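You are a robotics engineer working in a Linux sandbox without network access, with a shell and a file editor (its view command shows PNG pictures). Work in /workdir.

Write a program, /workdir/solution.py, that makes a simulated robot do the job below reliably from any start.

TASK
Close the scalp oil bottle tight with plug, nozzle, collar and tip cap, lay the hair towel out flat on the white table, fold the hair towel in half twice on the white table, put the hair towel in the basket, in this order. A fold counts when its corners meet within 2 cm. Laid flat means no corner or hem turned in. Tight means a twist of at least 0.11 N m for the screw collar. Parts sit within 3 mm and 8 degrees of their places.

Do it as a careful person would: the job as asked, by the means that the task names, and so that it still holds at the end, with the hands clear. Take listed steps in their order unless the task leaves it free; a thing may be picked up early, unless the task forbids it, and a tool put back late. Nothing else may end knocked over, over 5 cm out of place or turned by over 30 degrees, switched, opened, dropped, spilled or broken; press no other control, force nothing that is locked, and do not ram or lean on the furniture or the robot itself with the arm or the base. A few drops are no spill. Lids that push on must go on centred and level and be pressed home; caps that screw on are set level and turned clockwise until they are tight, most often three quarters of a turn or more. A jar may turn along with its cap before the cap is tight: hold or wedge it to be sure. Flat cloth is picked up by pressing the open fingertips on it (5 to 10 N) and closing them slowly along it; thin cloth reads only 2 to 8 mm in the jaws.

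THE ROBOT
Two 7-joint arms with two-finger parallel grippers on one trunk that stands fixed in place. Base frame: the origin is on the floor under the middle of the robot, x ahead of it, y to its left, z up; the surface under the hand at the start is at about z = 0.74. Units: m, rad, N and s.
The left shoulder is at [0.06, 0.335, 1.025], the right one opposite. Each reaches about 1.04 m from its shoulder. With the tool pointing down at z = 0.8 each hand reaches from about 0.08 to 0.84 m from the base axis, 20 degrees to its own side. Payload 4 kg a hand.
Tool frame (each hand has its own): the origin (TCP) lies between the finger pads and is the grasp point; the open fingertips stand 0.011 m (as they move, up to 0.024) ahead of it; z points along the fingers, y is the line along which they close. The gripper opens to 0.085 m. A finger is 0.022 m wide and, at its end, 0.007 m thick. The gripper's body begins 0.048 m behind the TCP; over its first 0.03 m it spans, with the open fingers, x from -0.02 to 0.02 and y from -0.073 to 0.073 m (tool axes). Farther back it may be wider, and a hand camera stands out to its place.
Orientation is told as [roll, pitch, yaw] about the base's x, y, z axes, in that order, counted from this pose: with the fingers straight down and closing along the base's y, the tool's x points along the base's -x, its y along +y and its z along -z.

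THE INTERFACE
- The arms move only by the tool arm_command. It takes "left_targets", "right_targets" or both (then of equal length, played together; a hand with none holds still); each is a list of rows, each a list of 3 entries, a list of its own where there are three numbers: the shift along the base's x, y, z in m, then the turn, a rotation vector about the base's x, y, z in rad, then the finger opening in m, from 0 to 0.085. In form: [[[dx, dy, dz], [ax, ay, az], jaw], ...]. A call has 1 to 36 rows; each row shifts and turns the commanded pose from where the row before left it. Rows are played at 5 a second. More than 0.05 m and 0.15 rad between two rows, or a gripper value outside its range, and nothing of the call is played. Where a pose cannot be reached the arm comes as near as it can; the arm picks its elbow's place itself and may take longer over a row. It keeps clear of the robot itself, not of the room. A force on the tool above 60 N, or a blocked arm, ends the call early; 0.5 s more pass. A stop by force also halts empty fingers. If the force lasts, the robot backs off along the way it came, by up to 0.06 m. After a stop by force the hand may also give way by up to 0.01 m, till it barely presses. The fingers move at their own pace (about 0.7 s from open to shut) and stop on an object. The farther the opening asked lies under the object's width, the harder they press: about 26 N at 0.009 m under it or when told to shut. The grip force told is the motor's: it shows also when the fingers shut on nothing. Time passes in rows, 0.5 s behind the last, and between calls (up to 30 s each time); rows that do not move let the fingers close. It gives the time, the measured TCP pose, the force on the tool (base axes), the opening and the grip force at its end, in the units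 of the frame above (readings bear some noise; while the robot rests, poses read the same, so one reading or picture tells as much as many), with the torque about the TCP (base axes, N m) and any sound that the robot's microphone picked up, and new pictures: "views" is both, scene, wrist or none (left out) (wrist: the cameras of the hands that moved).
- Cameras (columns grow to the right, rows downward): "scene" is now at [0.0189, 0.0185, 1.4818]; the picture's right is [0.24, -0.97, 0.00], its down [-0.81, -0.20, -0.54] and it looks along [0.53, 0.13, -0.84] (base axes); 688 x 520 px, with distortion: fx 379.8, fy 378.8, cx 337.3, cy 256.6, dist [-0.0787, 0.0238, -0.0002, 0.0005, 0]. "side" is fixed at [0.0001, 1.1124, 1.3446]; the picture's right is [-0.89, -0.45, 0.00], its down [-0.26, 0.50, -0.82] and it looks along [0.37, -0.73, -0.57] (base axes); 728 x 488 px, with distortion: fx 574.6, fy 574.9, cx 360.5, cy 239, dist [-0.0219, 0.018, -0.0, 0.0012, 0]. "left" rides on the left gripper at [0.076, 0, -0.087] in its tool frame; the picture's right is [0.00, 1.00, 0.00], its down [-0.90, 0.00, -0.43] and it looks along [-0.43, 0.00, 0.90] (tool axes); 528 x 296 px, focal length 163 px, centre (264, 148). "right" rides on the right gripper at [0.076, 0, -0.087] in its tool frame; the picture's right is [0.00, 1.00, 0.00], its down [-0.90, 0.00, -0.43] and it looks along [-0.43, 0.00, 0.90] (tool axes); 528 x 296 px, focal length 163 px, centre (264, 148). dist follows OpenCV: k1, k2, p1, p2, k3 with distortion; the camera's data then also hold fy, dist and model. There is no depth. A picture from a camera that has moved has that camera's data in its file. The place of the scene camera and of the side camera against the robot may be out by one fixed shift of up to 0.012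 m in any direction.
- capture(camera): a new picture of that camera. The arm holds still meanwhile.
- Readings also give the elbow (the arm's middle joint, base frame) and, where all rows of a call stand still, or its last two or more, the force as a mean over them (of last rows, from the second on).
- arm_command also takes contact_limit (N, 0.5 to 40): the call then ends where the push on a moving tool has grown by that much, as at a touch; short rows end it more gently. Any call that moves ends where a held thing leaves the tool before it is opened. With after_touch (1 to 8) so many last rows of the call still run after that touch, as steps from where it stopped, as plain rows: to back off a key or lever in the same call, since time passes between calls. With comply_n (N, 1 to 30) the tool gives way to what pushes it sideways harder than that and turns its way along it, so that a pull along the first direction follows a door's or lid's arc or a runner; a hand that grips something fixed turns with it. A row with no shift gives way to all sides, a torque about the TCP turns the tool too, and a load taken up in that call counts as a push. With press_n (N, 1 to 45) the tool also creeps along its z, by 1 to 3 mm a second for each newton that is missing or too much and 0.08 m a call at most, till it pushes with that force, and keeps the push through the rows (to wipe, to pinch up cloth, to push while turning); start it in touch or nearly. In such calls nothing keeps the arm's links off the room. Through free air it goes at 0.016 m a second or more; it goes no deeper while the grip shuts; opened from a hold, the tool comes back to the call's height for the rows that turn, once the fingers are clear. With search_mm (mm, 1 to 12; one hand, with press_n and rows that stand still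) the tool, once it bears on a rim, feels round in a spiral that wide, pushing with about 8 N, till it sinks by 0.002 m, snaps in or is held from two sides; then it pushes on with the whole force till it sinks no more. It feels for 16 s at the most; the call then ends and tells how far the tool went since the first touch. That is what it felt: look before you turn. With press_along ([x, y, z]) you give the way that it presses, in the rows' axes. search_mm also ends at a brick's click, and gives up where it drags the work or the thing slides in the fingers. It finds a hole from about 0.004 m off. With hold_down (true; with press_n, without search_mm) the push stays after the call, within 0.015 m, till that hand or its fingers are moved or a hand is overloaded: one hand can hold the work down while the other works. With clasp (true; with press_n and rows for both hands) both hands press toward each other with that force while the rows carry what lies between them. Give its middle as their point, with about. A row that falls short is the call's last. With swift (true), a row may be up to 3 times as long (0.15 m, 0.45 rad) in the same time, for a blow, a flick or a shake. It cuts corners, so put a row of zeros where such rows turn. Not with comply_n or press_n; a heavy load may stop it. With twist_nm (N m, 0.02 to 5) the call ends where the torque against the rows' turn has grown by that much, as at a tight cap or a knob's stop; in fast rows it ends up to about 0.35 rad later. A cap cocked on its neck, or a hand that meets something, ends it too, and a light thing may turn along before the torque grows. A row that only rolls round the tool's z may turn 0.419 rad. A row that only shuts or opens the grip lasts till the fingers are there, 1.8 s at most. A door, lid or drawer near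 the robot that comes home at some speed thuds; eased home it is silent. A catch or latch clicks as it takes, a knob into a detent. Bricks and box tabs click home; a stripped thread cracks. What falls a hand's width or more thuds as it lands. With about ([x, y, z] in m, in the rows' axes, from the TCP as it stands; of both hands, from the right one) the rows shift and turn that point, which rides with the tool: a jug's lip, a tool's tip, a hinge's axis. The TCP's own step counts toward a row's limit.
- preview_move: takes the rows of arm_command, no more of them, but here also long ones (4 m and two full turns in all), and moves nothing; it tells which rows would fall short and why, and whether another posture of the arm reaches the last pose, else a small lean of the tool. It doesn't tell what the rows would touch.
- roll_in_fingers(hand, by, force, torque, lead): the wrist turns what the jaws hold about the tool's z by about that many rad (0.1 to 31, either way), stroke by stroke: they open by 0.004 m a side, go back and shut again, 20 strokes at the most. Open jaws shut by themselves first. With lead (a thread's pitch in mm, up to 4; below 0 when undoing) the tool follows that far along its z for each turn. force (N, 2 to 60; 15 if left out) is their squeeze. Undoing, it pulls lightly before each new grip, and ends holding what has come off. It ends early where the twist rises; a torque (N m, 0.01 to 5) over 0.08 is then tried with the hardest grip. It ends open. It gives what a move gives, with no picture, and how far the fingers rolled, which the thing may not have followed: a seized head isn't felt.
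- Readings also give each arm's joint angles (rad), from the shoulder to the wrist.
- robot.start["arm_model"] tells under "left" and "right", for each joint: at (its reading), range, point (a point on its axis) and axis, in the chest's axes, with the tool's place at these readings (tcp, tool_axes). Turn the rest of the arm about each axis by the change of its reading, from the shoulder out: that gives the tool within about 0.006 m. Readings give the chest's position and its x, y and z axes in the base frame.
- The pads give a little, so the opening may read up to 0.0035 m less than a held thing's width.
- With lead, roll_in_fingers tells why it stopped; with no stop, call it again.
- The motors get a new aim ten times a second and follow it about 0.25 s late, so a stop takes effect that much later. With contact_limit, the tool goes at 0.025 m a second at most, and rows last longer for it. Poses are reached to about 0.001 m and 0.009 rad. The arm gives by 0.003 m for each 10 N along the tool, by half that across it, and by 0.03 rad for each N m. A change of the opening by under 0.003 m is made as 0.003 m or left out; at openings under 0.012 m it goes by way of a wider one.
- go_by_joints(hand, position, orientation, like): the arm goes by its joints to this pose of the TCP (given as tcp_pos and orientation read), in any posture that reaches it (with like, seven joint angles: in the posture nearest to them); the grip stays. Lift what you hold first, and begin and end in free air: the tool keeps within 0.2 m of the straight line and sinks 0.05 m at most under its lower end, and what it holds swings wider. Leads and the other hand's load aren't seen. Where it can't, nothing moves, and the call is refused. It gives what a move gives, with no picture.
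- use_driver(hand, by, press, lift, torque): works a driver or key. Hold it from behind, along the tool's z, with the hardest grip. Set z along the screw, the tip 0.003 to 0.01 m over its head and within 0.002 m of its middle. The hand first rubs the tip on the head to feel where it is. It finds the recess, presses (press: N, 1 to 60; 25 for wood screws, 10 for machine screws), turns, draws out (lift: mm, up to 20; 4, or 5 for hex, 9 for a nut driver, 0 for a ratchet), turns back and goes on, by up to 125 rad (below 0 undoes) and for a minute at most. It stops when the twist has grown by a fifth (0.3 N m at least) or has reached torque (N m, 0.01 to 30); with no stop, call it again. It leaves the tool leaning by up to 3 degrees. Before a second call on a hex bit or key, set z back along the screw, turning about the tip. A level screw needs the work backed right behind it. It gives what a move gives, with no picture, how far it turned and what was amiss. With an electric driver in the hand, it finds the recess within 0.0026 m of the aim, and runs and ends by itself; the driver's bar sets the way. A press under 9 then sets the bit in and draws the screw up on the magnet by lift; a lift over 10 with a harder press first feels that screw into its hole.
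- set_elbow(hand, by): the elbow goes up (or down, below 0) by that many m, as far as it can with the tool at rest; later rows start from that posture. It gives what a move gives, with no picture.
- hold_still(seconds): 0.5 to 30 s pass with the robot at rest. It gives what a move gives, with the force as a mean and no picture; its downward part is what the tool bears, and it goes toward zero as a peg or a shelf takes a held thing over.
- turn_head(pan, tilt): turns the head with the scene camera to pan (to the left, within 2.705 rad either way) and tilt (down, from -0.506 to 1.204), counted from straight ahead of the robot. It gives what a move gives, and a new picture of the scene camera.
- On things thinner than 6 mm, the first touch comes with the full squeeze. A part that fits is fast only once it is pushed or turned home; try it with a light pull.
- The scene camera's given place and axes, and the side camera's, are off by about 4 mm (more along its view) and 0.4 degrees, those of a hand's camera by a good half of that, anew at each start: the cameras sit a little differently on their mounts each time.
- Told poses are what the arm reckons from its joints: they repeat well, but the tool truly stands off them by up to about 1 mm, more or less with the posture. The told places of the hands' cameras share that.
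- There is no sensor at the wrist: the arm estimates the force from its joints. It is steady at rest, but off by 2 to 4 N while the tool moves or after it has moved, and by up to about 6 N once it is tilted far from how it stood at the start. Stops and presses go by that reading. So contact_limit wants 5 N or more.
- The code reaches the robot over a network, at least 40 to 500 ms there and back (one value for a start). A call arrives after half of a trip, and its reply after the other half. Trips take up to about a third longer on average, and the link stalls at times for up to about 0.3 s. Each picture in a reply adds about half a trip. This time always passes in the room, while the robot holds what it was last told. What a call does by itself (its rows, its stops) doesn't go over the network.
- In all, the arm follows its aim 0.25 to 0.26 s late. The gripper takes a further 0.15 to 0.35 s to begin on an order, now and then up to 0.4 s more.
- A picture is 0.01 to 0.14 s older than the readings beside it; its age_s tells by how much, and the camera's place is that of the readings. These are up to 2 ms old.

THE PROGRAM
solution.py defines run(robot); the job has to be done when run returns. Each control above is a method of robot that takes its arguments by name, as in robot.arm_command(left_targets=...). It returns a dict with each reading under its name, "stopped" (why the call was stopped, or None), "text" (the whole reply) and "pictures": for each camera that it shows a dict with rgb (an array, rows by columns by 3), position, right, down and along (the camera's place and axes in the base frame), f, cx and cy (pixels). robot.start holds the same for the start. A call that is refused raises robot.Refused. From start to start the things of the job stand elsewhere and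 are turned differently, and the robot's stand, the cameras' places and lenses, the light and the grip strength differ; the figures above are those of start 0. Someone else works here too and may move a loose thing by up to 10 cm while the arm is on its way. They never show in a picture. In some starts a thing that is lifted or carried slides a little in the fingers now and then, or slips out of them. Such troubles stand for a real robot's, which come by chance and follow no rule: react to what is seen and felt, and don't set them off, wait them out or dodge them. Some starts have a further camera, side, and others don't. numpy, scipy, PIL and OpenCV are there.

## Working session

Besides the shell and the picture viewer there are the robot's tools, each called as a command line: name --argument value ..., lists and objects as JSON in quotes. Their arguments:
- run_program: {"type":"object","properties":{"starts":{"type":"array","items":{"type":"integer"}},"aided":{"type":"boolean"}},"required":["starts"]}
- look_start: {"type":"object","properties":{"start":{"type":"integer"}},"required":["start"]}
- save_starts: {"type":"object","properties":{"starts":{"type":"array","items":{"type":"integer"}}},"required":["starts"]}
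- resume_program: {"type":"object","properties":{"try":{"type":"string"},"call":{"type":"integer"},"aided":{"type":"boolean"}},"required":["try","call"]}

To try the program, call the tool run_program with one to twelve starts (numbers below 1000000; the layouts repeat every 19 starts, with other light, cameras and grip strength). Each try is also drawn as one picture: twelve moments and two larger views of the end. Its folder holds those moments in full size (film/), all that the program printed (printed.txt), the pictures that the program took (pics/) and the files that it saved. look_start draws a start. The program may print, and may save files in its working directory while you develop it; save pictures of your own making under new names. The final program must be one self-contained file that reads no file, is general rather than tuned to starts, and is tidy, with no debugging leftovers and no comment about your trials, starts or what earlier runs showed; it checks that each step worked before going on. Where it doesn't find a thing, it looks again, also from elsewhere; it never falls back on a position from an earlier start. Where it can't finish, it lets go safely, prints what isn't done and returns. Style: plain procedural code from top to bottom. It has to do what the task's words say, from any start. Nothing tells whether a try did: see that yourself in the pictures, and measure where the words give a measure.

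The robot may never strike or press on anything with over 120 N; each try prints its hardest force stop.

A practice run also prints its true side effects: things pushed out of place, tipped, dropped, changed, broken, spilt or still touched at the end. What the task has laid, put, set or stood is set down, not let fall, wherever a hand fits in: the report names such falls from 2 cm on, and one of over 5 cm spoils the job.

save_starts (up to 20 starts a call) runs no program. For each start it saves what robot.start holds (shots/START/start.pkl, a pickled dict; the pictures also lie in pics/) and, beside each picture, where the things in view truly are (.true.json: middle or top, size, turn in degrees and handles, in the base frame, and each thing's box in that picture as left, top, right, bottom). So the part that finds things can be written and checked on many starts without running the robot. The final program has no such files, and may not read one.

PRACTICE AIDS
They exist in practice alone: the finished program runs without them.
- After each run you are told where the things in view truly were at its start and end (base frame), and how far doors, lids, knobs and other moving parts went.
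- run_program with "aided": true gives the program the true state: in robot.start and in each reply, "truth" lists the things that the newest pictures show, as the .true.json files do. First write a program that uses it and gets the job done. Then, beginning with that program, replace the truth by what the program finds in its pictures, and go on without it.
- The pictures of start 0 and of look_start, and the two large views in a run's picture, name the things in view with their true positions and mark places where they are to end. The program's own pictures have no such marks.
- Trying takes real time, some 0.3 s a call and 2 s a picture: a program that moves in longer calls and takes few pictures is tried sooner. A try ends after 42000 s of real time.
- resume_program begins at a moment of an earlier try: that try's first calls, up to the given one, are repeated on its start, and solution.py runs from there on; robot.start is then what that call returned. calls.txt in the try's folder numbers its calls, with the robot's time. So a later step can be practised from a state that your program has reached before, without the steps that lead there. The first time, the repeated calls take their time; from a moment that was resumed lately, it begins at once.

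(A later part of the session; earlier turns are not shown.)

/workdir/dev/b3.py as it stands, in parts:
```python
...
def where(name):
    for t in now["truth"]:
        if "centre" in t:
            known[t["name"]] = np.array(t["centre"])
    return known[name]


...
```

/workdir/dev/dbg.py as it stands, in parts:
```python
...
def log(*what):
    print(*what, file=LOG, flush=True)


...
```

run_program --starts '[0,1,2,3,4,5,6,7,10,14,15,17]' --aided true

```text
start 0: the program ran to its end; ended at 255 s after 75 calls; force stops 0; side effects: none; picture: runs/033_start0/film.png
truly, at the start (base frame, m): scalp oil bottle middle [0.564, 0.478, 0.794], turned -93.0 degrees; nozzle middle [0.492, 0.452, 0.763], turned -93.0 degrees; drip plug middle [0.496, 0.51, 0.753], turned -93.0 degrees; screw collar middle [0.431, 0.457, 0.753], turned -93.0 degrees; tip cap middle [0.436, 0.513, 0.752], turned -93.0 degrees; hair towel middle [0.529, 0.164, 0.766], its own corners [[0.596, 0.236, 0.743], [0.527, 0.178, 0.743], [0.398, 0.239, 0.743], [0.573, 0.116, 0.783]], 20% lying open; white table top [0.665, 0.172, 0.74], turned 90.0 degrees; towel basket top [0.495, -0.188, 0.744], turned -90.0 degrees; small yellow tray middle [0.504, 0.481, 0.745], turned -93.0 degrees; yellow t-shirt middle [0.722, 0.433, 0.772], its own corners (two of the hem, then the upper outer ends) [[0.801, 0.437, 0.741], [0.729, 0.429, 0.741], [0.673, 0.531, 0.741], [0.777, 0.356, 0.741]], the middle of its top edge [0.638, 0.456, 0.745], 21% lying open; basket middle [0.495, -0.188, 0.762], turned -90.0 degrees
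truly, at the end (base frame, m): scalp oil bottle middle [0.564, 0.478, 0.794], turned -93.0 degrees; nozzle middle [0.492, 0.452, 0.763], turned -93.0 degrees; drip plug middle [0.496, 0.51, 0.753], turned -93.0 degrees; screw collar middle [0.431, 0.457, 0.753], turned -93.0 degrees; tip cap middle [0.436, 0.513, 0.752], turned -93.0 degrees; hair towel middle [0.489, -0.197, 0.757], its own corners [[0.379, -0.117, 0.749], [0.376, -0.139, 0.751], [0.372, -0.146, 0.747], [0.38, -0.142, 0.763]], 28% lying open; white table top [0.665, 0.172, 0.74], turned 90.0 degrees; towel basket top [0.495, -0.188, 0.744], turned -90.0 degrees; basket middle [0.495, -0.188, 0.762], turned -90.0 degrees; small yellow tray middle [0.504, 0.481, 0.745], turned -93.0 degrees; mini blender base middle [0.739, -0.103, 0.782], turned -90.0 degrees; yellow t-shirt middle [0.722, 0.433, 0.772], its own corners (two of the hem, then the upper outer ends) [[0.801, 0.437, 0.741], [0.729, 0.429, 0.741], [0.673, 0.531, 0.741], [0.777, 0.356, 0.741]], the middle of its top edge [0.638, 0.456, 0.745], 21% lying open; brush cushion middle [0.583, -0.547, 0.746], turned -5.0 degrees

start 1: the program ran to its end; ended at 304 s after 76 calls; force stops 0; side effects: none; picture: runs/033_start1/film.png
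truly, at the start (base frame, m): scalp oil bottle middle [0.496, 0.366, 0.794], turned -94.0 degrees; nozzle middle [0.424, 0.341, 0.763], turned -94.0 degrees; drip plug middle [0.428, 0.399, 0.753], turned -94.0 degrees; screw collar middle [0.362, 0.348, 0.753], turned -94.0 degrees; tip cap middle [0.368, 0.403, 0.752], turned -94.0 degrees; hair towel middle [0.529, 0.064, 0.766], its own corners [[0.596, 0.136, 0.743], [0.527, 0.078, 0.743], [0.398, 0.139, 0.743], [0.573, 0.016, 0.783]], 20% lying open; white table top [0.665, 0.072, 0.74], turned 90.0 degrees; towel basket top [0.495, -0.288, 0.744], turned -90.0 degrees; small yellow tray middle [0.436, 0.371, 0.745], turned -94.0 degrees; basket middle [0.495, -0.288, 0.762], turned -90.0 degrees
truly, at the end (base frame, m): scalp oil bottle middle [0.496, 0.366, 0.794], turned -94.0 degrees; nozzle middle [0.424, 0.341, 0.763], turned -94.0 degrees; drip plug middle [0.428, 0.399, 0.753], turned -94.0 degrees; screw collar middle [0.362, 0.348, 0.753], turned -94.0 degrees; tip cap middle [0.368, 0.403, 0.752], turned -94.0 degrees; hair towel middle [0.489, -0.292, 0.756], its own corners [[0.38, -0.218, 0.764], [0.378, -0.217, 0.752], [0.383, -0.226, 0.747], [0.381, -0.253, 0.77]], 27% lying open; white table top [0.665, 0.072, 0.74], turned 90.0 degrees; towel basket top [0.495, -0.288, 0.744], turned -90.0 degrees; basket middle [0.495, -0.288, 0.762], turned -90.0 degrees; small yellow tray middle [0.436, 0.371, 0.745], turned -94.0 degrees; mini blender base middle [0.739, -0.203, 0.782], turned -90.0 degrees; yellow t-shirt middle [0.722, 0.332, 0.771], its own corners (two of the hem, then the upper outer ends) [[0.801, 0.337, 0.741], [0.729, 0.329, 0.741], [0.673, 0.431, 0.741], [0.777, 0.256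, 0.741]], the middle of its top edge [0.638, 0.356, 0.745], 21% lying open; brush cushion middle [0.583, -0.647, 0.746], turned -5.0 degrees

start 2: the program ran to its end; ended at 262 s after 75 calls; force stops 0; side effects: none; picture: runs/033_start2/film.png
truly, at the start (base frame, m): scalp oil bottle middle [0.469, 0.514, 0.794], turned -94.0 degrees; nozzle middle [0.397, 0.489, 0.763], turned -94.0 degrees; drip plug middle [0.401, 0.547, 0.753], turned -94.0 degrees; screw collar middle [0.336, 0.495, 0.753], turned -94.0 degrees; tip cap middle [0.341, 0.551, 0.752], turned -94.0 degrees; hair towel middle [0.479, 0.214, 0.766], its own corners [[0.546, 0.286, 0.743], [0.477, 0.228, 0.743], [0.348, 0.289, 0.743], [0.523, 0.166, 0.783]], 20% lying open; white table top [0.615, 0.222, 0.74], turned 90.0 degrees; towel basket top [0.445, -0.138, 0.744], turned -90.0 degrees; basket middle [0.445, -0.138, 0.762], turned -90.0 degrees; small yellow tray middle [0.409, 0.518, 0.745], turned -94.0 degrees
truly, at the end (base frame, m): scalp oil bottle middle [0.469, 0.514, 0.794], turned -94.0 degrees; nozzle middle [0.397, 0.489, 0.763], turned -94.0 degrees; drip plug middle [0.401, 0.547, 0.753], turned -94.0 degrees; screw collar middle [0.336, 0.495, 0.753], turned -94.0 degrees; tip cap middle [0.341, 0.551, 0.752], turned -94.0 degrees; hair towel middle [0.437, -0.144, 0.757], its own corners [[0.332, -0.064, 0.758], [0.328, -0.079, 0.752], [0.324, -0.082, 0.747], [0.322, -0.108, 0.76]], 26% lying open; white table top [0.615, 0.222, 0.74], turned 90.0 degrees; towel basket top [0.445, -0.138, 0.744], turned -90.0 degrees; basket middle [0.445, -0.138, 0.762], turned -90.0 degrees; small yellow tray middle [0.409, 0.518, 0.745],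 turned -94.0 degrees; yellow t-shirt middle [0.672, 0.482, 0.771], its own corners (two of the hem, then the upper outer ends) [[0.751, 0.487, 0.741], [0.679, 0.479, 0.741], [0.623, 0.581, 0.741], [0.727, 0.406, 0.741]], the middle of its top edge [0.588, 0.506, 0.745], 21% lying open; mini blender base middle [0.689, -0.053, 0.782], turned -90.0 degrees; brush cushion middle [0.533, -0.497, 0.746], turned -5.0 degrees

start 3: the program ran to its end; ended at 256 s after 75 calls; force stops 0; side effects: none; picture: runs/033_start3/film.png
truly, at the start (base frame, m): scalp oil bottle middle [0.544, 0.415, 0.794], turned -101.0 degrees; nozzle middle [0.47, 0.398, 0.763], turned -101.0 degrees; drip plug middle [0.48, 0.455, 0.753], turned -101.0 degrees; screw collar middle [0.409, 0.412, 0.753], turned -101.0 degrees; tip cap middle [0.421, 0.466, 0.752], turned -101.0 degrees; hair towel middle [0.529, 0.114, 0.766], its own corners [[0.596, 0.186, 0.743], [0.527, 0.128, 0.743], [0.398, 0.189, 0.743], [0.573, 0.066, 0.783]], 20% lying open; white table top [0.665, 0.122, 0.74], turned 90.0 degrees; towel basket top [0.495, -0.238, 0.744], turned -90.0 degrees; small yellow tray middle [0.485, 0.426, 0.745], turned -101.0 degrees; yellow t-shirt middle [0.722, 0.383, 0.772], its own corners (two of the hem, then the upper outer ends) [[0.801, 0.388, 0.741], [0.729, 0.379, 0.741], [0.673, 0.481, 0.741], [0.777, 0.306, 0.741]], the middle of its top edge [0.638, 0.406, 0.745], 21% lying open; basket middle [0.495, -0.238, 0.762], turned -90.0 degrees
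truly, at the end (base frame, m): scalp oil bottle middle [0.544, 0.415, 0.794], turned -101.0 degrees; nozzle middle [0.47, 0.398, 0.763], turned -101.0 degrees; drip plug middle [0.48, 0.455, 0.753], turned -101.0 degrees; screw collar middle [0.409, 0.412, 0.753], turned -101.0 degrees; tip cap middle [0.421, 0.466, 0.752], turned -101.0 degrees; hair towel middle [0.516, -0.245, 0.76], its own corners [[0.403, -0.246, 0.778], [0.407, -0.178, 0.75], [0.547, -0.22, 0.753], [0.406, -0.258, 0.777]], 26% lying open; white table top [0.665, 0.122, 0.74], turned 90.0 degrees; towel basket top [0.495, -0.238, 0.744], turned -90.0 degrees; basket middle [0.495, -0.238, 0.762], turned -90.0 degrees; small yellow tray middle [0.485, 0.426, 0.745], turned -101.0 degrees; mini blender base middle [0.739, -0.153, 0.782], turned -90.0 degrees; yellow t-shirt middle [0.722, 0.383, 0.772], its own corners (two of the hem, then the upper outer ends) [[0.801, 0.388, 0.741], [0.729, 0.379, 0.741], [0.673, 0.481, 0.741], [0.777, 0.306, 0.741]], the middle of its top edge [0.638, 0.406, 0.745], 21% lying open; brush cushion middle [0.584, -0.597, 0.746], turned -5.0 degrees

start 4: the program ran to its end; ended at 266 s after 75 calls; force stops 0; side effects: none; picture: runs/033_start4/film.png
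truly, at the start (base frame, m): scalp oil bottle middle [0.519, 0.526, 0.794], turned -94.0 degrees; nozzle middle [0.446, 0.501, 0.763], turned -94.0 degrees; drip plug middle [0.451, 0.559, 0.753], turned -94.0 degrees; screw collar middle [0.385, 0.508, 0.753], turned -94.0 degrees; tip cap middle [0.391, 0.564, 0.752], turned -94.0 degrees; hair towel middle [0.529, 0.214, 0.766], its own corners [[0.596, 0.286, 0.743], [0.527, 0.228, 0.743], [0.398, 0.289, 0.743], [0.573, 0.166, 0.783]], 20% lying open; white table top [0.665, 0.222, 0.74], turned 90.0 degrees; towel basket top [0.495, -0.138, 0.744], turned -90.0 degrees; basket middle [0.495, -0.138, 0.762], turned -90.0 degrees; small yellow tray middle [0.459, 0.53, 0.745], turned -94.0 degrees; yellow t-shirt middle [0.722, 0.483, 0.772], its own corners (two of the hem, then the upper outer ends) [[0.801, 0.487, 0.741], [0.729, 0.479, 0.741], [0.673, 0.581, 0.741], [0.777, 0.406, 0.741]], the middle of its top edge [0.638, 0.506, 0.745], 21% lying open
truly, at the end (base frame, m): scalp oil bottle middle [0.519, 0.526, 0.794], turned -94.0 degrees; nozzle middle [0.446, 0.501, 0.763], turned -94.0 degrees; drip plug middle [0.451, 0.559, 0.753], turned -94.0 degrees; screw collar middle [0.385, 0.508, 0.753], turned -94.0 degrees; tip cap middle [0.391, 0.564, 0.752], turned -94.0 degrees; hair towel middle [0.493, -0.143, 0.758], its own corners [[0.39, -0.062, 0.758], [0.388, -0.072, 0.752], [0.396, -0.073, 0.747], [0.387, -0.081, 0.764]], 25% lying open; white table top [0.665, 0.222, 0.74], turned 90.0 degrees; towel basket top [0.495, -0.138, 0.744], turned -90.0 degrees; basket middle [0.495, -0.138, 0.762], turned -90.0 degrees; small yellow tray middle [0.459, 0.53, 0.745], turned -94.0 degrees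; mini blender base middle [0.739, -0.053, 0.782], turned -90.0 degrees; yellow t-shirt middle [0.722, 0.483, 0.772], its own corners (two of the hem, then the upper outer ends) [[0.801, 0.487, 0.741], [0.729, 0.479, 0.741], [0.673, 0.581, 0.741], [0.777, 0.406, 0.741]], the middle of its top edge [0.638, 0.506, 0.745], 21% lying open; brush cushion middle [0.583, -0.497, 0.746], turned -5.0 degrees

start 5: the program ran to its end; ended at 287 s after 83 calls; force stops 0; side effects: none; picture: runs/033_start5/film.png
truly, at the start (base frame, m): scalp oil bottle middle [0.56, 0.626, 0.794], turned -64.0 degrees; nozzle middle [0.51, 0.569, 0.763], turned -64.0 degrees; drip plug middle [0.485, 0.621, 0.753], turned -64.0 degrees; screw collar middle [0.453, 0.544, 0.753], turned -64.0 degrees; tip cap middle [0.431, 0.595, 0.752], turned -64.0 degrees; hair towel middle [0.579, 0.264, 0.766], its own corners [[0.646, 0.336, 0.743], [0.577, 0.278, 0.743], [0.448, 0.339, 0.743], [0.623, 0.216, 0.783]], 20% lying open; white table top [0.715, 0.272, 0.74], turned 90.0 degrees; towel basket top [0.545, -0.088, 0.744], turned -90.0 degrees; small yellow tray middle [0.506, 0.6, 0.745], turned -64.0 degrees; basket middle [0.545, -0.088, 0.762], turned -90.0 degrees; yellow t-shirt middle [0.772, 0.533, 0.772], its own corners (two of the hem, then the upper outer ends) [[0.851, 0.538, 0.741], [0.779, 0.529, 0.741], [0.723, 0.631, 0.741], [0.827, 0.456, 0.741]], the middle of its top edge [0.688, 0.556, 0.745], 21% lying open
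truly, at the end (base frame, m): scalp oil bottle middle [0.56, 0.626, 0.794], turned -64.0 degrees; nozzle middle [0.51, 0.569, 0.763], turned -64.0 degrees; drip plug middle [0.485, 0.621, 0.753], turned -64.0 degrees; screw collar middle [0.453, 0.544, 0.753], turned -64.0 degrees; tip cap middle [0.431, 0.595, 0.752], turned -64.0 degrees; hair towel middle [0.606, 0.214, 0.745], its own corners [[0.425, 0.054, 0.748], [0.388, 0.336, 0.75], [0.838, 0.341, 0.743], [0.731, 0.115, 0.743]], 86% lying open; white table top [0.715, 0.272, 0.74], turned 90.0 degrees; towel basket top [0.545, -0.088, 0.744], turned -90.0 degrees; basket middle [0.545, -0.088, 0.762], turned -90.0 degrees; small yellow tray middle [0.506, 0.6, 0.745], turned -64.0 degrees; mini blender base middle [0.789, -0.003, 0.782], turned -90.0 degrees; yellow t-shirt middle [0.772, 0.533, 0.772], its own corners (two of the hem, then the upper outer ends) [[0.851, 0.538, 0.741], [0.779, 0.529, 0.741], [0.723, 0.631, 0.741], [0.827, 0.456, 0.741]], the middle of its top edge [0.688, 0.556, 0.745], 21% lying open

start 6: the program ran to its end; ended at 211 s after 60 calls; force stops 0; side effects: none; picture: runs/033_start6/film.png
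truly, at the start (base frame, m): scalp oil bottle middle [0.557, 0.481, 0.794], turned -91.0 degrees; nozzle middle [0.487, 0.452, 0.763], turned -91.0 degrees; drip plug middle [0.488, 0.51, 0.753], turned -91.0 degrees; screw collar middle [0.425, 0.455, 0.753], turned -91.0 degrees; tip cap middle [0.428, 0.511, 0.752], turned -91.0 degrees; hair towel middle [0.529, 0.164, 0.766], its own corners [[0.596, 0.236, 0.743], [0.527, 0.178, 0.743], [0.398, 0.239, 0.743], [0.573, 0.116, 0.783]], 20% lying open; white table top [0.665, 0.172, 0.74], turned 90.0 degrees; towel basket top [0.495, -0.188, 0.744], turned -90.0 degrees; basket middle [0.495, -0.188, 0.762], turned -90.0 degrees; small yellow tray middle [0.497, 0.482, 0.745], turned -91.0 degrees
truly, at the end (base frame, m): scalp oil bottle middle [0.557, 0.481, 0.794], turned -91.0 degrees; nozzle middle [0.487, 0.452, 0.763], turned -91.0 degrees; drip plug middle [0.488, 0.51, 0.753], turned -91.0 degrees; screw collar middle [0.425, 0.455, 0.753], turned -91.0 degrees; tip cap middle [0.428, 0.511, 0.752], turned -91.0 degrees; hair towel middle [0.463, 0.109, 0.746], its own corners [[0.351, -0.021, 0.748], [0.362, 0.263, 0.75], [0.364, 0.26, 0.743], [0.354, -0.022, 0.743]], 50% lying open; white table top [0.665, 0.172, 0.74], turned 90.0 degrees; towel basket top [0.495, -0.188, 0.744], turned -90.0 degrees; basket middle [0.495, -0.188, 0.762], turned -90.0 degrees; mini blender base middle [0.739, -0.103, 0.782], turned -90.0 degrees; leaflet middle [0.924, -0.068, 0.873], turned -90.0 degrees

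start 7: the program ran to its end; ended at 257 s after 75 calls; force stops 0; side effects: none; picture: runs/033_start7/film.png
truly, at the start (base frame, m): scalp oil bottle middle [0.492, 0.481, 0.794], turned -86.0 degrees; nozzle middle [0.424, 0.446, 0.763], turned -86.0 degrees; drip plug middle [0.42, 0.503, 0.753], turned -86.0 degrees; screw collar middle [0.362, 0.443, 0.753], turned -86.0 degrees; tip cap middle [0.36, 0.499, 0.752], turned -86.0 degrees; hair towel middle [0.479, 0.164, 0.766], its own corners [[0.546, 0.236, 0.743], [0.477, 0.178, 0.743], [0.348, 0.239, 0.743], [0.523, 0.116, 0.783]], 20% lying open; white table top [0.615, 0.172, 0.74], turned 90.0 degrees; towel basket top [0.445, -0.188, 0.744], turned -90.0 degrees; small yellow tray middle [0.432, 0.476, 0.745], turned -86.0 degrees; yellow t-shirt middle [0.672, 0.433, 0.772], its own corners (two of the hem, then the upper outer ends) [[0.751, 0.437, 0.741], [0.679, 0.429, 0.741], [0.623, 0.531, 0.741], [0.727, 0.356, 0.741]], the middle of its top edge [0.588, 0.456, 0.745], 21% lying open; basket middle [0.445, -0.188, 0.762], turned -90.0 degrees
truly, at the end (base frame, m): scalp oil bottle middle [0.492, 0.481, 0.794], turned -86.0 degrees; nozzle middle [0.424, 0.446, 0.763], turned -86.0 degrees; drip plug middle [0.42, 0.503, 0.753], turned -86.0 degrees; screw collar middle [0.362, 0.443, 0.753], turned -86.0 degrees; tip cap middle [0.36, 0.499, 0.752], turned -86.0 degrees; hair towel middle [0.439, -0.19, 0.757], its own corners [[0.328, -0.114, 0.757], [0.329, -0.128, 0.752], [0.327, -0.136, 0.747], [0.327, -0.133, 0.764]], 27% lying open; white table top [0.615, 0.172, 0.74], turned 90.0 degrees; towel basket top [0.445, -0.188, 0.744], turned -90.0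 degrees; basket middle [0.445, -0.188, 0.762], turned -90.0 degrees; small yellow tray middle [0.432, 0.476, 0.745], turned -86.0 degrees; yellow t-shirt middle [0.672, 0.433, 0.772], its own corners (two of the hem, then the upper outer ends) [[0.751, 0.437, 0.741], [0.679, 0.429, 0.741], [0.623, 0.531, 0.741], [0.727, 0.356, 0.741]], the middle of its top edge [0.588, 0.456, 0.745], 21% lying open; mini blender base middle [0.689, -0.103, 0.782], turned -90.0 degrees; brush cushion middle [0.533, -0.547, 0.746], turned -5.0 degrees

start 10: the program ran to its end; ended at 258 s after 76 calls; force stops 0; side effects: none; picture: runs/033_start10/film.png
truly, at the start (base frame, m): scalp oil bottle middle [0.5, 0.528, 0.794], turned -98.0 degrees; nozzle middle [0.427, 0.508, 0.763], turned -98.0 degrees; drip plug middle [0.435, 0.565, 0.753], turned -98.0 degrees; screw collar middle [0.366, 0.518, 0.753], turned -98.0 degrees; tip cap middle [0.375, 0.574, 0.752], turned -98.0 degrees; hair towel middle [0.529, 0.214, 0.766], its own corners [[0.596, 0.286, 0.743], [0.527, 0.228, 0.743], [0.398, 0.289, 0.743], [0.573, 0.166, 0.783]], 20% lying open; white table top [0.665, 0.222, 0.74], turned 90.0 degrees; towel basket top [0.495, -0.138, 0.744], turned -90.0 degrees; basket middle [0.495, -0.138, 0.762], turned -90.0 degrees
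truly, at the end (base frame, m): scalp oil bottle middle [0.5, 0.528, 0.794], turned -98.0 degrees; nozzle middle [0.427, 0.508, 0.763], turned -98.0 degrees; drip plug middle [0.435, 0.565, 0.753], turned -98.0 degrees; screw collar middle [0.366, 0.518, 0.753], turned -98.0 degrees; tip cap middle [0.375, 0.574, 0.752], turned -98.0 degrees; hair towel middle [0.488, -0.144, 0.757], its own corners [[0.375, -0.069, 0.755], [0.377, -0.088, 0.752], [0.383, -0.091, 0.747], [0.374, -0.087, 0.763]], 27% lying open; white table top [0.665, 0.222, 0.74], turned 90.0 degrees; towel basket top [0.495, -0.138, 0.744], turned -90.0 degrees; basket middle [0.495, -0.138, 0.762], turned -90.0 degrees; small yellow tray middle [0.441, 0.536, 0.745], turned -98.0 degrees; mini blender base middle [0.739, -0.053, 0.782], turned -90.0 degrees; yellow t-shirt middle [0.722, 0.483, 0.772], its own corners (two of the hem, then the upper outer ends) [[0.801, 0.487, 0.741], [0.729, 0.479, 0.741], [0.673, 0.581, 0.741], [0.777, 0.406, 0.741]], the middle of its top edge [0.638, 0.506, 0.745], 21% lying open; brush cushion middle [0.583, -0.497, 0.746], turned -5.0 degrees

start 14: the program ran to its end; ended at 268 s after 76 calls; force stops 0; side effects: none; picture: runs/033_start14/film.png
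truly, at the start (base frame, m): scalp oil bottle middle [0.64, 0.533, 0.794], turned -86.0 degrees; nozzle middle [0.572, 0.497, 0.763], turned -86.0 degrees; drip plug middle [0.568, 0.555, 0.753], turned -86.0 degrees; screw collar middle [0.51, 0.495, 0.753], turned -86.0 degrees; tip cap middle [0.508, 0.551, 0.752], turned -86.0 degrees; hair towel middle [0.629, 0.214, 0.766], its own corners [[0.696, 0.286, 0.743], [0.627, 0.228, 0.743], [0.498, 0.289, 0.743], [0.673, 0.166, 0.783]], 20% lying open; white table top [0.765, 0.222, 0.74], turned 90.0 degrees; towel basket top [0.595, -0.138, 0.744], turned -90.0 degrees; small yellow tray middle [0.58, 0.528, 0.745], turned -86.0 degrees; basket middle [0.595, -0.138, 0.762], turned -90.0 degrees
truly, at the end (base frame, m): scalp oil bottle middle [0.64, 0.533, 0.794], turned -86.0 degrees; nozzle middle [0.572, 0.497, 0.763], turned -86.0 degrees; drip plug middle [0.568, 0.555, 0.753], turned -86.0 degrees; screw collar middle [0.51, 0.495, 0.753], turned -86.0 degrees; tip cap middle [0.508, 0.551, 0.752], turned -86.0 degrees; hair towel middle [0.599, -0.15, 0.757], its own corners [[0.492, -0.065, 0.751], [0.491, -0.09, 0.751], [0.494, -0.1, 0.747], [0.494, -0.088, 0.764]], 28% lying open; white table top [0.765, 0.222, 0.74], turned 90.0 degrees; towel basket top [0.595, -0.138, 0.744], turned -90.0 degrees; basket middle [0.595, -0.138, 0.762], turned -90.0 degrees; small yellow tray middle [0.58, 0.528, 0.745], turned -86.0 degrees; mini blender base middle [0.839, -0.053, 0.782], turned -90.0 degrees; yellow t-shirt middle [0.822, 0.483, 0.772], its own corners (two of the hem, then the upper outer ends) [[0.901, 0.487, 0.741], [0.829, 0.479, 0.741], [0.773, 0.581, 0.741], [0.877, 0.406, 0.741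]], the middle of its top edge [0.738, 0.506, 0.745], 21% lying open; brush cushion middle [0.683, -0.497, 0.746], turned -5.0 degrees

start 15: the program ran to its end; ended at 270 s after 84 calls; force stops 0; side effects: none; picture: runs/033_start15/film.png
truly, at the start (base frame, m): scalp oil bottle middle [0.548, 0.555, 0.794], turned -101.0 degrees; nozzle middle [0.474, 0.54, 0.763], turned -101.0 degrees; drip plug middle [0.485, 0.597, 0.753], turned -101.0 degrees; screw collar middle [0.413, 0.554, 0.753], turned -101.0 degrees; tip cap middle [0.427, 0.609, 0.752], turned -101.0 degrees; hair towel middle [0.529, 0.264, 0.766], its own corners [[0.596, 0.336, 0.743], [0.527, 0.278, 0.743], [0.398, 0.339, 0.743], [0.573, 0.216, 0.783]], 20% lying open; towel basket top [0.495, -0.088, 0.744], turned -90.0 degrees; small yellow tray middle [0.49, 0.567, 0.745], turned -101.0 degrees; basket middle [0.495, -0.088, 0.762], turned -90.0 degrees
truly, at the end (base frame, m): scalp oil bottle middle [0.548, 0.555, 0.794], turned -101.0 degrees; nozzle middle [0.474, 0.54, 0.763], turned -101.0 degrees; drip plug middle [0.485, 0.597, 0.753], turned -101.0 degrees; screw collar middle [0.413, 0.554, 0.753], turned -101.0 degrees; tip cap middle [0.427, 0.609, 0.752], turned -101.0 degrees; hair towel middle [0.552, 0.218, 0.747], its own corners [[0.361, 0.062, 0.758], [0.337, 0.339, 0.744], [0.79, 0.329, 0.747], [0.665, 0.082, 0.743]], 76% lying open; white table top [0.665, 0.272, 0.74], turned 90.0 degrees; towel basket top [0.495, -0.088, 0.744], turned -90.0 degrees; basket middle [0.495, -0.088, 0.762], turned -90.0 degrees; small yellow tray middle [0.49, 0.567, 0.745], turned -101.0 degrees; mini blender base middle [0.739, -0.003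, 0.782], turned -90.0 degrees; yellow t-shirt middle [0.722, 0.533, 0.772], its own corners (two of the hem, then the upper outer ends) [[0.801, 0.537, 0.741], [0.729, 0.529, 0.741], [0.673, 0.631, 0.741], [0.777, 0.456, 0.741]], the middle of its top edge [0.638, 0.556, 0.745], 21% lying open

start 17: the program ran to its end; ended at 211 s after 61 calls; force stops 0; side effects: none; picture: runs/033_start17/film.png
truly, at the start (base frame, m): scalp oil bottle middle [0.614, 0.529, 0.794], turned -92.0 degrees; nozzle middle [0.543, 0.501, 0.763], turned -92.0 degrees; drip plug middle [0.544, 0.559, 0.753], turned -92.0 degrees; screw collar middle [0.481, 0.505, 0.753], turned -92.0 degrees; tip cap middle [0.484, 0.561, 0.752], turned -92.0 degrees; hair towel middle [0.629, 0.214, 0.766], its own corners [[0.696, 0.286, 0.743], [0.627, 0.228, 0.743], [0.498, 0.289, 0.743], [0.673, 0.166, 0.783]], 20% lying open; white table top [0.765, 0.222, 0.74], turned 90.0 degrees; towel basket top [0.595, -0.138, 0.744], turned -90.0 degrees; small yellow tray middle [0.554, 0.531, 0.745], turned -92.0 degrees; basket middle [0.595, -0.138, 0.762], turned -90.0 degrees; yellow t-shirt middle [0.822, 0.483, 0.772], its own corners (two of the hem, then the upper outer ends) [[0.901, 0.487, 0.741], [0.829, 0.479, 0.741], [0.773, 0.581, 0.741], [0.877, 0.406, 0.741]], the middle of its top edge [0.738, 0.506, 0.745], 21% lying open
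truly, at the end (base frame, m): scalp oil bottle middle [0.614, 0.529, 0.794], turned -92.0 degrees; nozzle middle [0.543, 0.501, 0.763], turned -92.0 degrees; drip plug middle [0.544, 0.559, 0.753], turned -92.0 degrees; screw collar middle [0.481, 0.505, 0.753], turned -92.0 degrees; tip cap middle [0.484, 0.561, 0.752], turned -92.0 degrees; hair towel middle [0.562, 0.166, 0.746], its own corners [[0.45, 0.037, 0.75], [0.457, 0.316, 0.748], [0.458, 0.31, 0.743], [0.452, 0.032, 0.745]], 50% lying open; white table top [0.765, 0.222, 0.74], turned 90.0 degrees; towel basket top [0.595, -0.138, 0.744], turned -90.0 degrees; basket middle [0.595, -0.138, 0.762], turned -90.0 degrees; mini blender base middle [0.839, -0.053, 0.782], turned -90.0 degrees; leaflet middle [1.024, -0.018, 0.873], turned -90.0 degrees
```

```bash
cd /workdir && cat > tools/folds.py <<'E'
import sys,re,glob,json,numpy as np
for d in sorted(glob.glob('runs/%s_start*'%sys.argv[1]),key=lambda s:int(s.split('start')[1])):
    L=open(d+'/log.txt').read().split('\n'); acts=[]; last=None; out=[]
    for l in L:
        m=re.search(r'(look \d+|END) [\d.]+ (\[\[.*?\]\]) ([\d.]+)',l)
        if m: last=np.array(json.loads(m.group(2))); op=m.group(3)
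        if l.startswith('ACTION'): acts.append({'tip':'T','diagonal':'D'}.get(l.split()[1]) or ('N' if l.split()[2]=='0.0' else 'L' if l.split()[2]=='-1.6' else 'R')+('' if l.split()[3]=='True' else '?'))
        if l.startswith('MISSED'): acts.append('miss')
        if l.startswith('RECOVER'): acts.append('rec')
        if l.startswith('FLAT'): acts.append('FLAT@%.0f'%float(l.split()[1]))
        if l.startswith('FOLD1'):
            c=last[np.argsort(last[:,1])]; o=[]
            for p in (c[:2],c[2:]):
                p=p[np.argsort(p[:,2])]; o.append((p[1]-p[0])[:2].tolist())
            out.append('F1 R%s L%s'%tuple(o)); order=[int(np.where((last==p).all(1))[0][0]) for p in (*sorted(c[2:].tolist(),key=lambda p:p[2]),*sorted(c[:2].tolist(),key=lambda p:-p[2]))]
        if l.startswith('FOLD2') or (m and m.group(1)=='END'):
            c=last[order][:,:2]; c=c-c[0]
            out.append('%s x%s y%s =%d'%(l.split()[0][-2:],c[1:,0].tolist(),c[1:,1].tolist(),np.linalg.norm(c[:,None]-c,axis=2).max()))
    print(L[0][6:],' '.join(acts)); print('      ',' | '.join(out).replace(', ',','))
E
python3 tools/folds.py 033
```

```text
0 0.004 (0.04, 0.044) 0.016 T D N? L FLAT@148
       F1 R[5,6] L[-3,0] | D2 x[-3,1,1] y[1,24,0] =24 | ND x[4,7,8] y[7,29,4] =29
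1 0.008 (0.04, 0.044) 0.02 T D N? L FLAT@179
       F1 R[7,10] L[-1,5] | D2 x[-1,0,5] y[6,7,-29] =36 | ND x[-5,-3,-2] y[9,8,-27] =36
2 0.004 (0.046, 0.051) 0.024 T D N? L FLAT@154
       F1 R[17,4] L[-5,-1] | D2 x[-3,1,-2] y[0,13,-22] =35 | ND x[4,8,-2] y[3,18,-26] =45
3 0.008 (0.046, 0.051) 0.016 T D N? L FLAT@148
       F1 R[9,12] L[9,7] | D2 x[9,9,5] y[7,-73,-74] =81 | ND x[-140,-144,-141] y[42,-26,-38] =146
4 0.004 (0.04, 0.044) 0.02 T D N? L FLAT@159
       F1 R[13,6] L[-4,0] | D2 x[-1,-3,3] y[3,14,-3] =18 | ND x[-8,-6,-9] y[1,11,-8] =19
5 0.008 (0.04, 0.044) 0.024 T D N? L miss L miss L miss T D N?
       
6 0.004 (0.046, 0.051) 0.016 T D N? L FLAT@152 miss
       F1 R[11,7] L[-3,2]
7 0.008 (0.046, 0.051) 0.02 T D N? L FLAT@149
       F1 R[7,8] L[-3,6] | D2 x[-3,-1,-1] y[5,22,5] =22 | ND x[2,1,0] y[8,22,3] =22
10 0.004 (0.04, 0.044) 0.024 T D N? L FLAT@156
       F1 R[10,6] L[-4,3] | D2 x[-4,0,-1] y[5,26,7] =26 | ND x[-6,-8,-9] y[3,22,4] =23
14 0.008 (0.04, 0.044) 0.016 T D N? L FLAT@162
       F1 R[12,11] L[-2,7] | D2 x[-2,1,4] y[6,33,7] =33 | ND x[-3,-2,0] y[10,35,12] =35
15 0.004 (0.046, 0.051) 0.02 T D N? L miss L miss L miss T D N?
       
17 0.008 (0.046, 0.051) 0.024 T D N? L FLAT@155 miss
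       F1 R[13,9] L[-1,6]
```

```bash
cd /workdir && for s in 0 1 2 3 4 6 7 10 14 17; do echo == $s; awk '/^FOLD1/{f=1} /^FOLD2/{f=0} f' runs/033_start$s/log.txt | grep -v "quad\|AIM" | sed 's/ box .*//; s/ r [0-9]* / /; s/array//g; s/, /,/g' | cut -c1-170 | grep -v "^carry \[(\[[0-9.]*,[0-9.-]*,0\.8" | tail -n +2; done
```

```text
== 0
   closer left [574.6 -15.7] [-1.   1.5]
   closer right [349.8 -10.6] [-5.5  1.6]
pinched t 202.3 l [0.551,0.003,0.77,-3.166,0.005,-0.009] F [-0.4,3.0,12.1] w 0.0123 23.8
pinched t 202.3 r [0.379,0.009,0.769,-0.026,0.007,-0.007] F [2.9,-1.4,12.6] w 0.0075 18.0
carry [([0.545,0.003,0.788,-3.166,-0.007,0.005],0.0085,[0.4,2.2,0.6]),([0.376,0.005,0.789,-0.021,-0.003,0.009],0.0052,[1.7,0.1,1.7])]
   carried 207.3 [[360,119,875],[363,262,749],[366,262,743],[366,118,852]] 0.29
   targets [([592.5,246.6]),([362.2,263.9])]
   carried 210.6 [[365,220,810],[363,262,749],[366,262,743],[371,219,787]] 0.24
   look 7 218.8 [[367,285,745],[363,262,749],[366,261,743],[367,261,760]] 0.27
== 1
   closer left [ 572.9 -117.8] [-4.   0.6]
   closer right [ 348.2 -112.8] [-9.  -1.2]
pinched t 244.1 l [0.548,-0.099,0.769,-3.174,0.007,-0.002] F [-2.2,2.8,12.0] w 0.0122 32.4
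pinched t 244.1 r [0.378,-0.092,0.77,-0.026,0.009,-0.009] F [0.8,-0.2,11.3] w 0.0131 31.8
carry [([0.546,-0.099,0.787,-3.175,-0.009,0.003],0.009,[-1.2,1.8,0.0]),([0.374,-0.099,0.79,-0.026,-0.005,0.009],0.0128,[0.0,-2.1,-1.1])]
   carried 248.5 [[366,17,846],[354,160,748],[355,155,743],[366,13,843]] 0.32
   targets [([585.4,154.5]),([355.2,163.4])]
   carried 252.2 [[362,116,782],[351,160,748],[353,154,743],[363,111,780]] 0.27
   look 7 263.6 [[352,161,762],[351,160,749],[352,154,743],[357,125,767]] 0.28
== 2
   closer left [523.3  34.7] [1.5 0.5]
   closer right [296.3  37.6] [-5.5  1.5]
pinched t 214.5 l [0.497,0.054,0.772,-3.154,0.002,-0.003] F [-3.6,2.0,15.2] w 0.0088 36.7
pinched t 214.5 r [0.326,0.06,0.771,-0.005,0.021,-0.007] F [2.9,4.8,12.3] w 0.0065 31.1
carry [([0.495,0.052,0.787,-3.154,-0.002,0.007],0.0088,[-2.7,-2.2,-0.6]),([0.321,0.051,0.788,-0.004,-0.018,0.005],0.0052,[1.6,3.4,-0.8])]
   carried 218.2 [[305,168,876],[307,299,748],[310,300,743],[307,167,857]] 0.29
   targets [([535.6,292.9]),([305.7,302.4])]
carry [([0.505,0.247,0.799,-3.166,0.002,-0.0],0.0088,[-0.5,-3.6,0.5]),([0.332,0.251,0.801,-0.019,-0.0,-0.003],0.0052,[2.4,2.9,-1.8])]
   carried 221.1 [[311,251,813],[303,299,748],[307,300,743],[312,250,794]] 0.27
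   look 7 229.4 [[307,312,755],[303,299,749],[306,299,743],[304,277,761]] 0.27
== 3
   closer left [571.8 -69.2] [-1.1  2. ]
   closer right [350.7 -85.2] [-2.8 -3.6]
pinched t 209.1 l [0.545,-0.052,0.77,-3.098,0.005,-0.003] F [-2.3,1.2,10.6] w 0.0119 24.0
pinched t 209.1 r [0.379,-0.064,0.77,0.047,0.016,-0.004] F [0.9,-0.5,10.8] w 0.0081 10.0
carry [([0.542,-0.052,0.787,-3.098,-0.005,0.005],0.0092,[-3.6,0.5,-1.2]),([0.374,-0.068,0.79,0.045,-0.011,0.003],0.0067,[0.6,-1.8,-1.4])]
   carried 212.8 [[353,47,877],[343,187,752],[333,179,743],[357,46,839]] 0.29
   targets [([560.2,196. ]),([330.,189.])]
   carried 215.8 [[339,136,812],[342,187,751],[333,180,743],[342,135,775]] 0.26
   look 7 224.7 [[342,107,779],[342,187,752],[333,180,743],[338,106,771]] 0.26
== 4
   closer left [573.7  37.7] [0.6 2.5]
   closer right [348.3  40.5] [-4.5  0.6]
pinched t 214.0 l [0.548,0.056,0.772,-3.164,0.005,-0.003] F [0.3,3.4,11.8] w 0.0101 39.7
pinched t 214.0 r [0.379,0.059,0.77,-0.026,0.009,-0.012] F [-1.8,-0.7,12.3] w 0.0065 25.3
carry [([0.546,0.057,0.787,-3.167,-0.003,-0.004],0.0077,[-0.4,1.5,-3.4]),([0.373,0.057,0.788,-0.026,-0.007,0.009],0.0048,[-1.6,1.5,-1.5])]
   carried 218.5 [[357,170,874],[352,306,749],[354,304,743],[367,170,857]] 0.29
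   targets [([581.2,301.4]),([352. ,307.4])]
   carried 221.7 [[354,263,809],[352,306,749],[354,304,743],[364,262,793]] 0.25
   look 7 230.8 [[350,317,755],[352,306,749],[353,303,743],[356,300,760]] 0.28
== 6
   closer left [569.5 -12.8] [-0.9  2. ]
   closer right [347.4  -8.5] [-3.5 -1.4]
pinched t 206.5 l [0.544,0.006,0.772,-3.178,0.005,-0.005] F [-2.1,4.1,12.1] w 0.0113 36.3
pinched t 206.5 r [0.378,0.011,0.77,-0.037,0.014,-0.005] F [1.8,0.8,12.3] w 0.0059 25.2
MISSED
== 7
   closer left [519.9 -14.7] [-3.4  2.6]
   closer right [299.6 -14.6] [-6.1 -3.3]
pinched t 209.8 l [0.495,0.005,0.772,-3.168,0.004,-0.002] F [-0.1,1.8,11.8] w 0.0084 30.5
pinched t 209.8 r [0.328,0.004,0.769,-0.028,0.011,-0.005] F [-1.0,3.8,12.3] w 0.0076 32.6
carry [([0.492,0.004,0.788,-3.169,0.002,0.003],0.0084,[0.8,0.3,-1.5]),([0.325,0.0,0.788,-0.026,-0.012,0.004],0.0068,[-1.5,2.3,-3.0])]
   carried 213.3 [[310,112,874],[316,260,749],[318,255,743],[310,114,840]] 0.29
   targets [([541.7,243.6]),([316.8,260.7])]
carry [([0.507,0.199,0.799,-3.234,-0.002,-0.005],0.0084,[-0.1,-0.2,-1.5]),([0.342,0.209,0.801,-0.096,-0.002,-0.002],0.0068,[0.0,1.4,-0.5])]
   carried 216.1 [[316,204,811],[316,261,749],[318,255,743],[317,207,776]] 0.25
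   look 7 224.4 [[317,277,752],[315,260,749],[318,255,743],[317,260,762]] 0.27
== 10
   closer left [575.   36.2] [ 0. -0.]
   closer right [348.2  39.4] [-6.1 -2.3]
pinched t 208.8 l [0.55,0.055,0.771,-3.166,0.003,-0.01] F [0.3,-1.0,10.9] w 0.0124 26.0
pinched t 208.8 r [0.379,0.058,0.77,-0.032,0.011,-0.008] F [2.6,-1.4,10.0] w 0.0079 24.9
carry [([0.546,0.055,0.788,-3.166,-0.002,0.01],0.01,[-0.4,0.1,-2.0]),([0.372,0.055,0.788,-0.025,-0.01,0.007],0.0072,[1.2,0.1,-0.5])]
   carried 213.2 [[359,172,872],[349,305,748],[353,302,743],[363,170,848]] 0.29
   targets [([582.1,299.6]),([349.4,310.9])]
   carried 216.1 [[354,266,808],[349,307,749],[353,302,743],[358,264,784]] 0.24
   look 7 224.6 [[353,328,750],[349,307,748],[353,302,743],[352,309,759]] 0.27
== 14
   closer left [669.6  35.7] [-4.6 -1.3]
   closer right [447.5  39.8] [-7.8 -6.7]
pinched t 217.2 l [0.645,0.055,0.771,-3.18,0.005,-0.012] F [-3.1,1.6,11.4] w 0.0109 37.0
pinched t 217.2 r [0.478,0.058,0.769,-0.044,0.011,-0.01] F [1.3,-0.5,11.7] w 0.0061 21.5
carry [([0.641,0.055,0.786,-3.18,0.0,0.009],0.0085,[-1.8,0.6,-0.7]),([0.473,0.055,0.788,-0.045,-0.012,0.011],0.0048,[-0.8,-0.8,1.3])]
   carried 221.7 [[464,175,876],[462,314,749],[464,308,743],[474,175,852]] 0.29
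   targets [([691.5,298.9]),([460.4,315.9])]
   carried 225.0 [[463,272,810],[462,315,749],[464,308,743],[474,273,787]] 0.24
   look 7 233.7 [[465,341,747],[462,314,749],[464,308,743],[468,315,764]] 0.28
== 17
   closer left [674.9  41.2] [0. 1.]
   closer right [449.2  43.6] [-6.1 -2.8]
pinched t 206.9 l [0.65,0.061,0.771,-3.169,-0.003,-0.009] F [-0.7,2.1,10.5] w 0.0124 28.5
pinched t 206.9 r [0.478,0.062,0.77,-0.03,0.01,-0.007] F [0.8,1.8,10.0] w 0.0052 30.9
MISSED
```

```bash
cd /workdir && python3 - <<'E'
import cv2,numpy as np,glob
rows=[]
for s in (1,2,3,14):
    d=f'runs/033_start{s}/'
    R=sorted(glob.glob(d+'pics/*_right.png'))
    a=cv2.resize(cv2.imread(d+'look07.png')[125:275,140:260],None,fx=2.4,fy=2.4,interpolation=cv2.INTER_CUBIC)
    ims=[a]
    for f,box in ((R[-6],(170,40,400,220)),(R[-5],(150,40,380,220)),(R[-3],(170,40,400,220))):
        im=cv2.imread(f)[box[1]:box[3],box[0]:box[2]]; im=cv2.resize(im,None,fx=2,fy=2,interpolation=cv2.INTER_CUBIC); cv2.putText(im,f[9:],(3,12),0,.45,(0,0,255)); ims.append(im)
    rows.append(np.hstack(ims))
cv2.imwrite('v/a.png',cv2.resize(np.vstack(rows),None,fx=.85,fy=.85,interpolation=cv2.INTER_AREA))
E
```

```text
(no output)
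```

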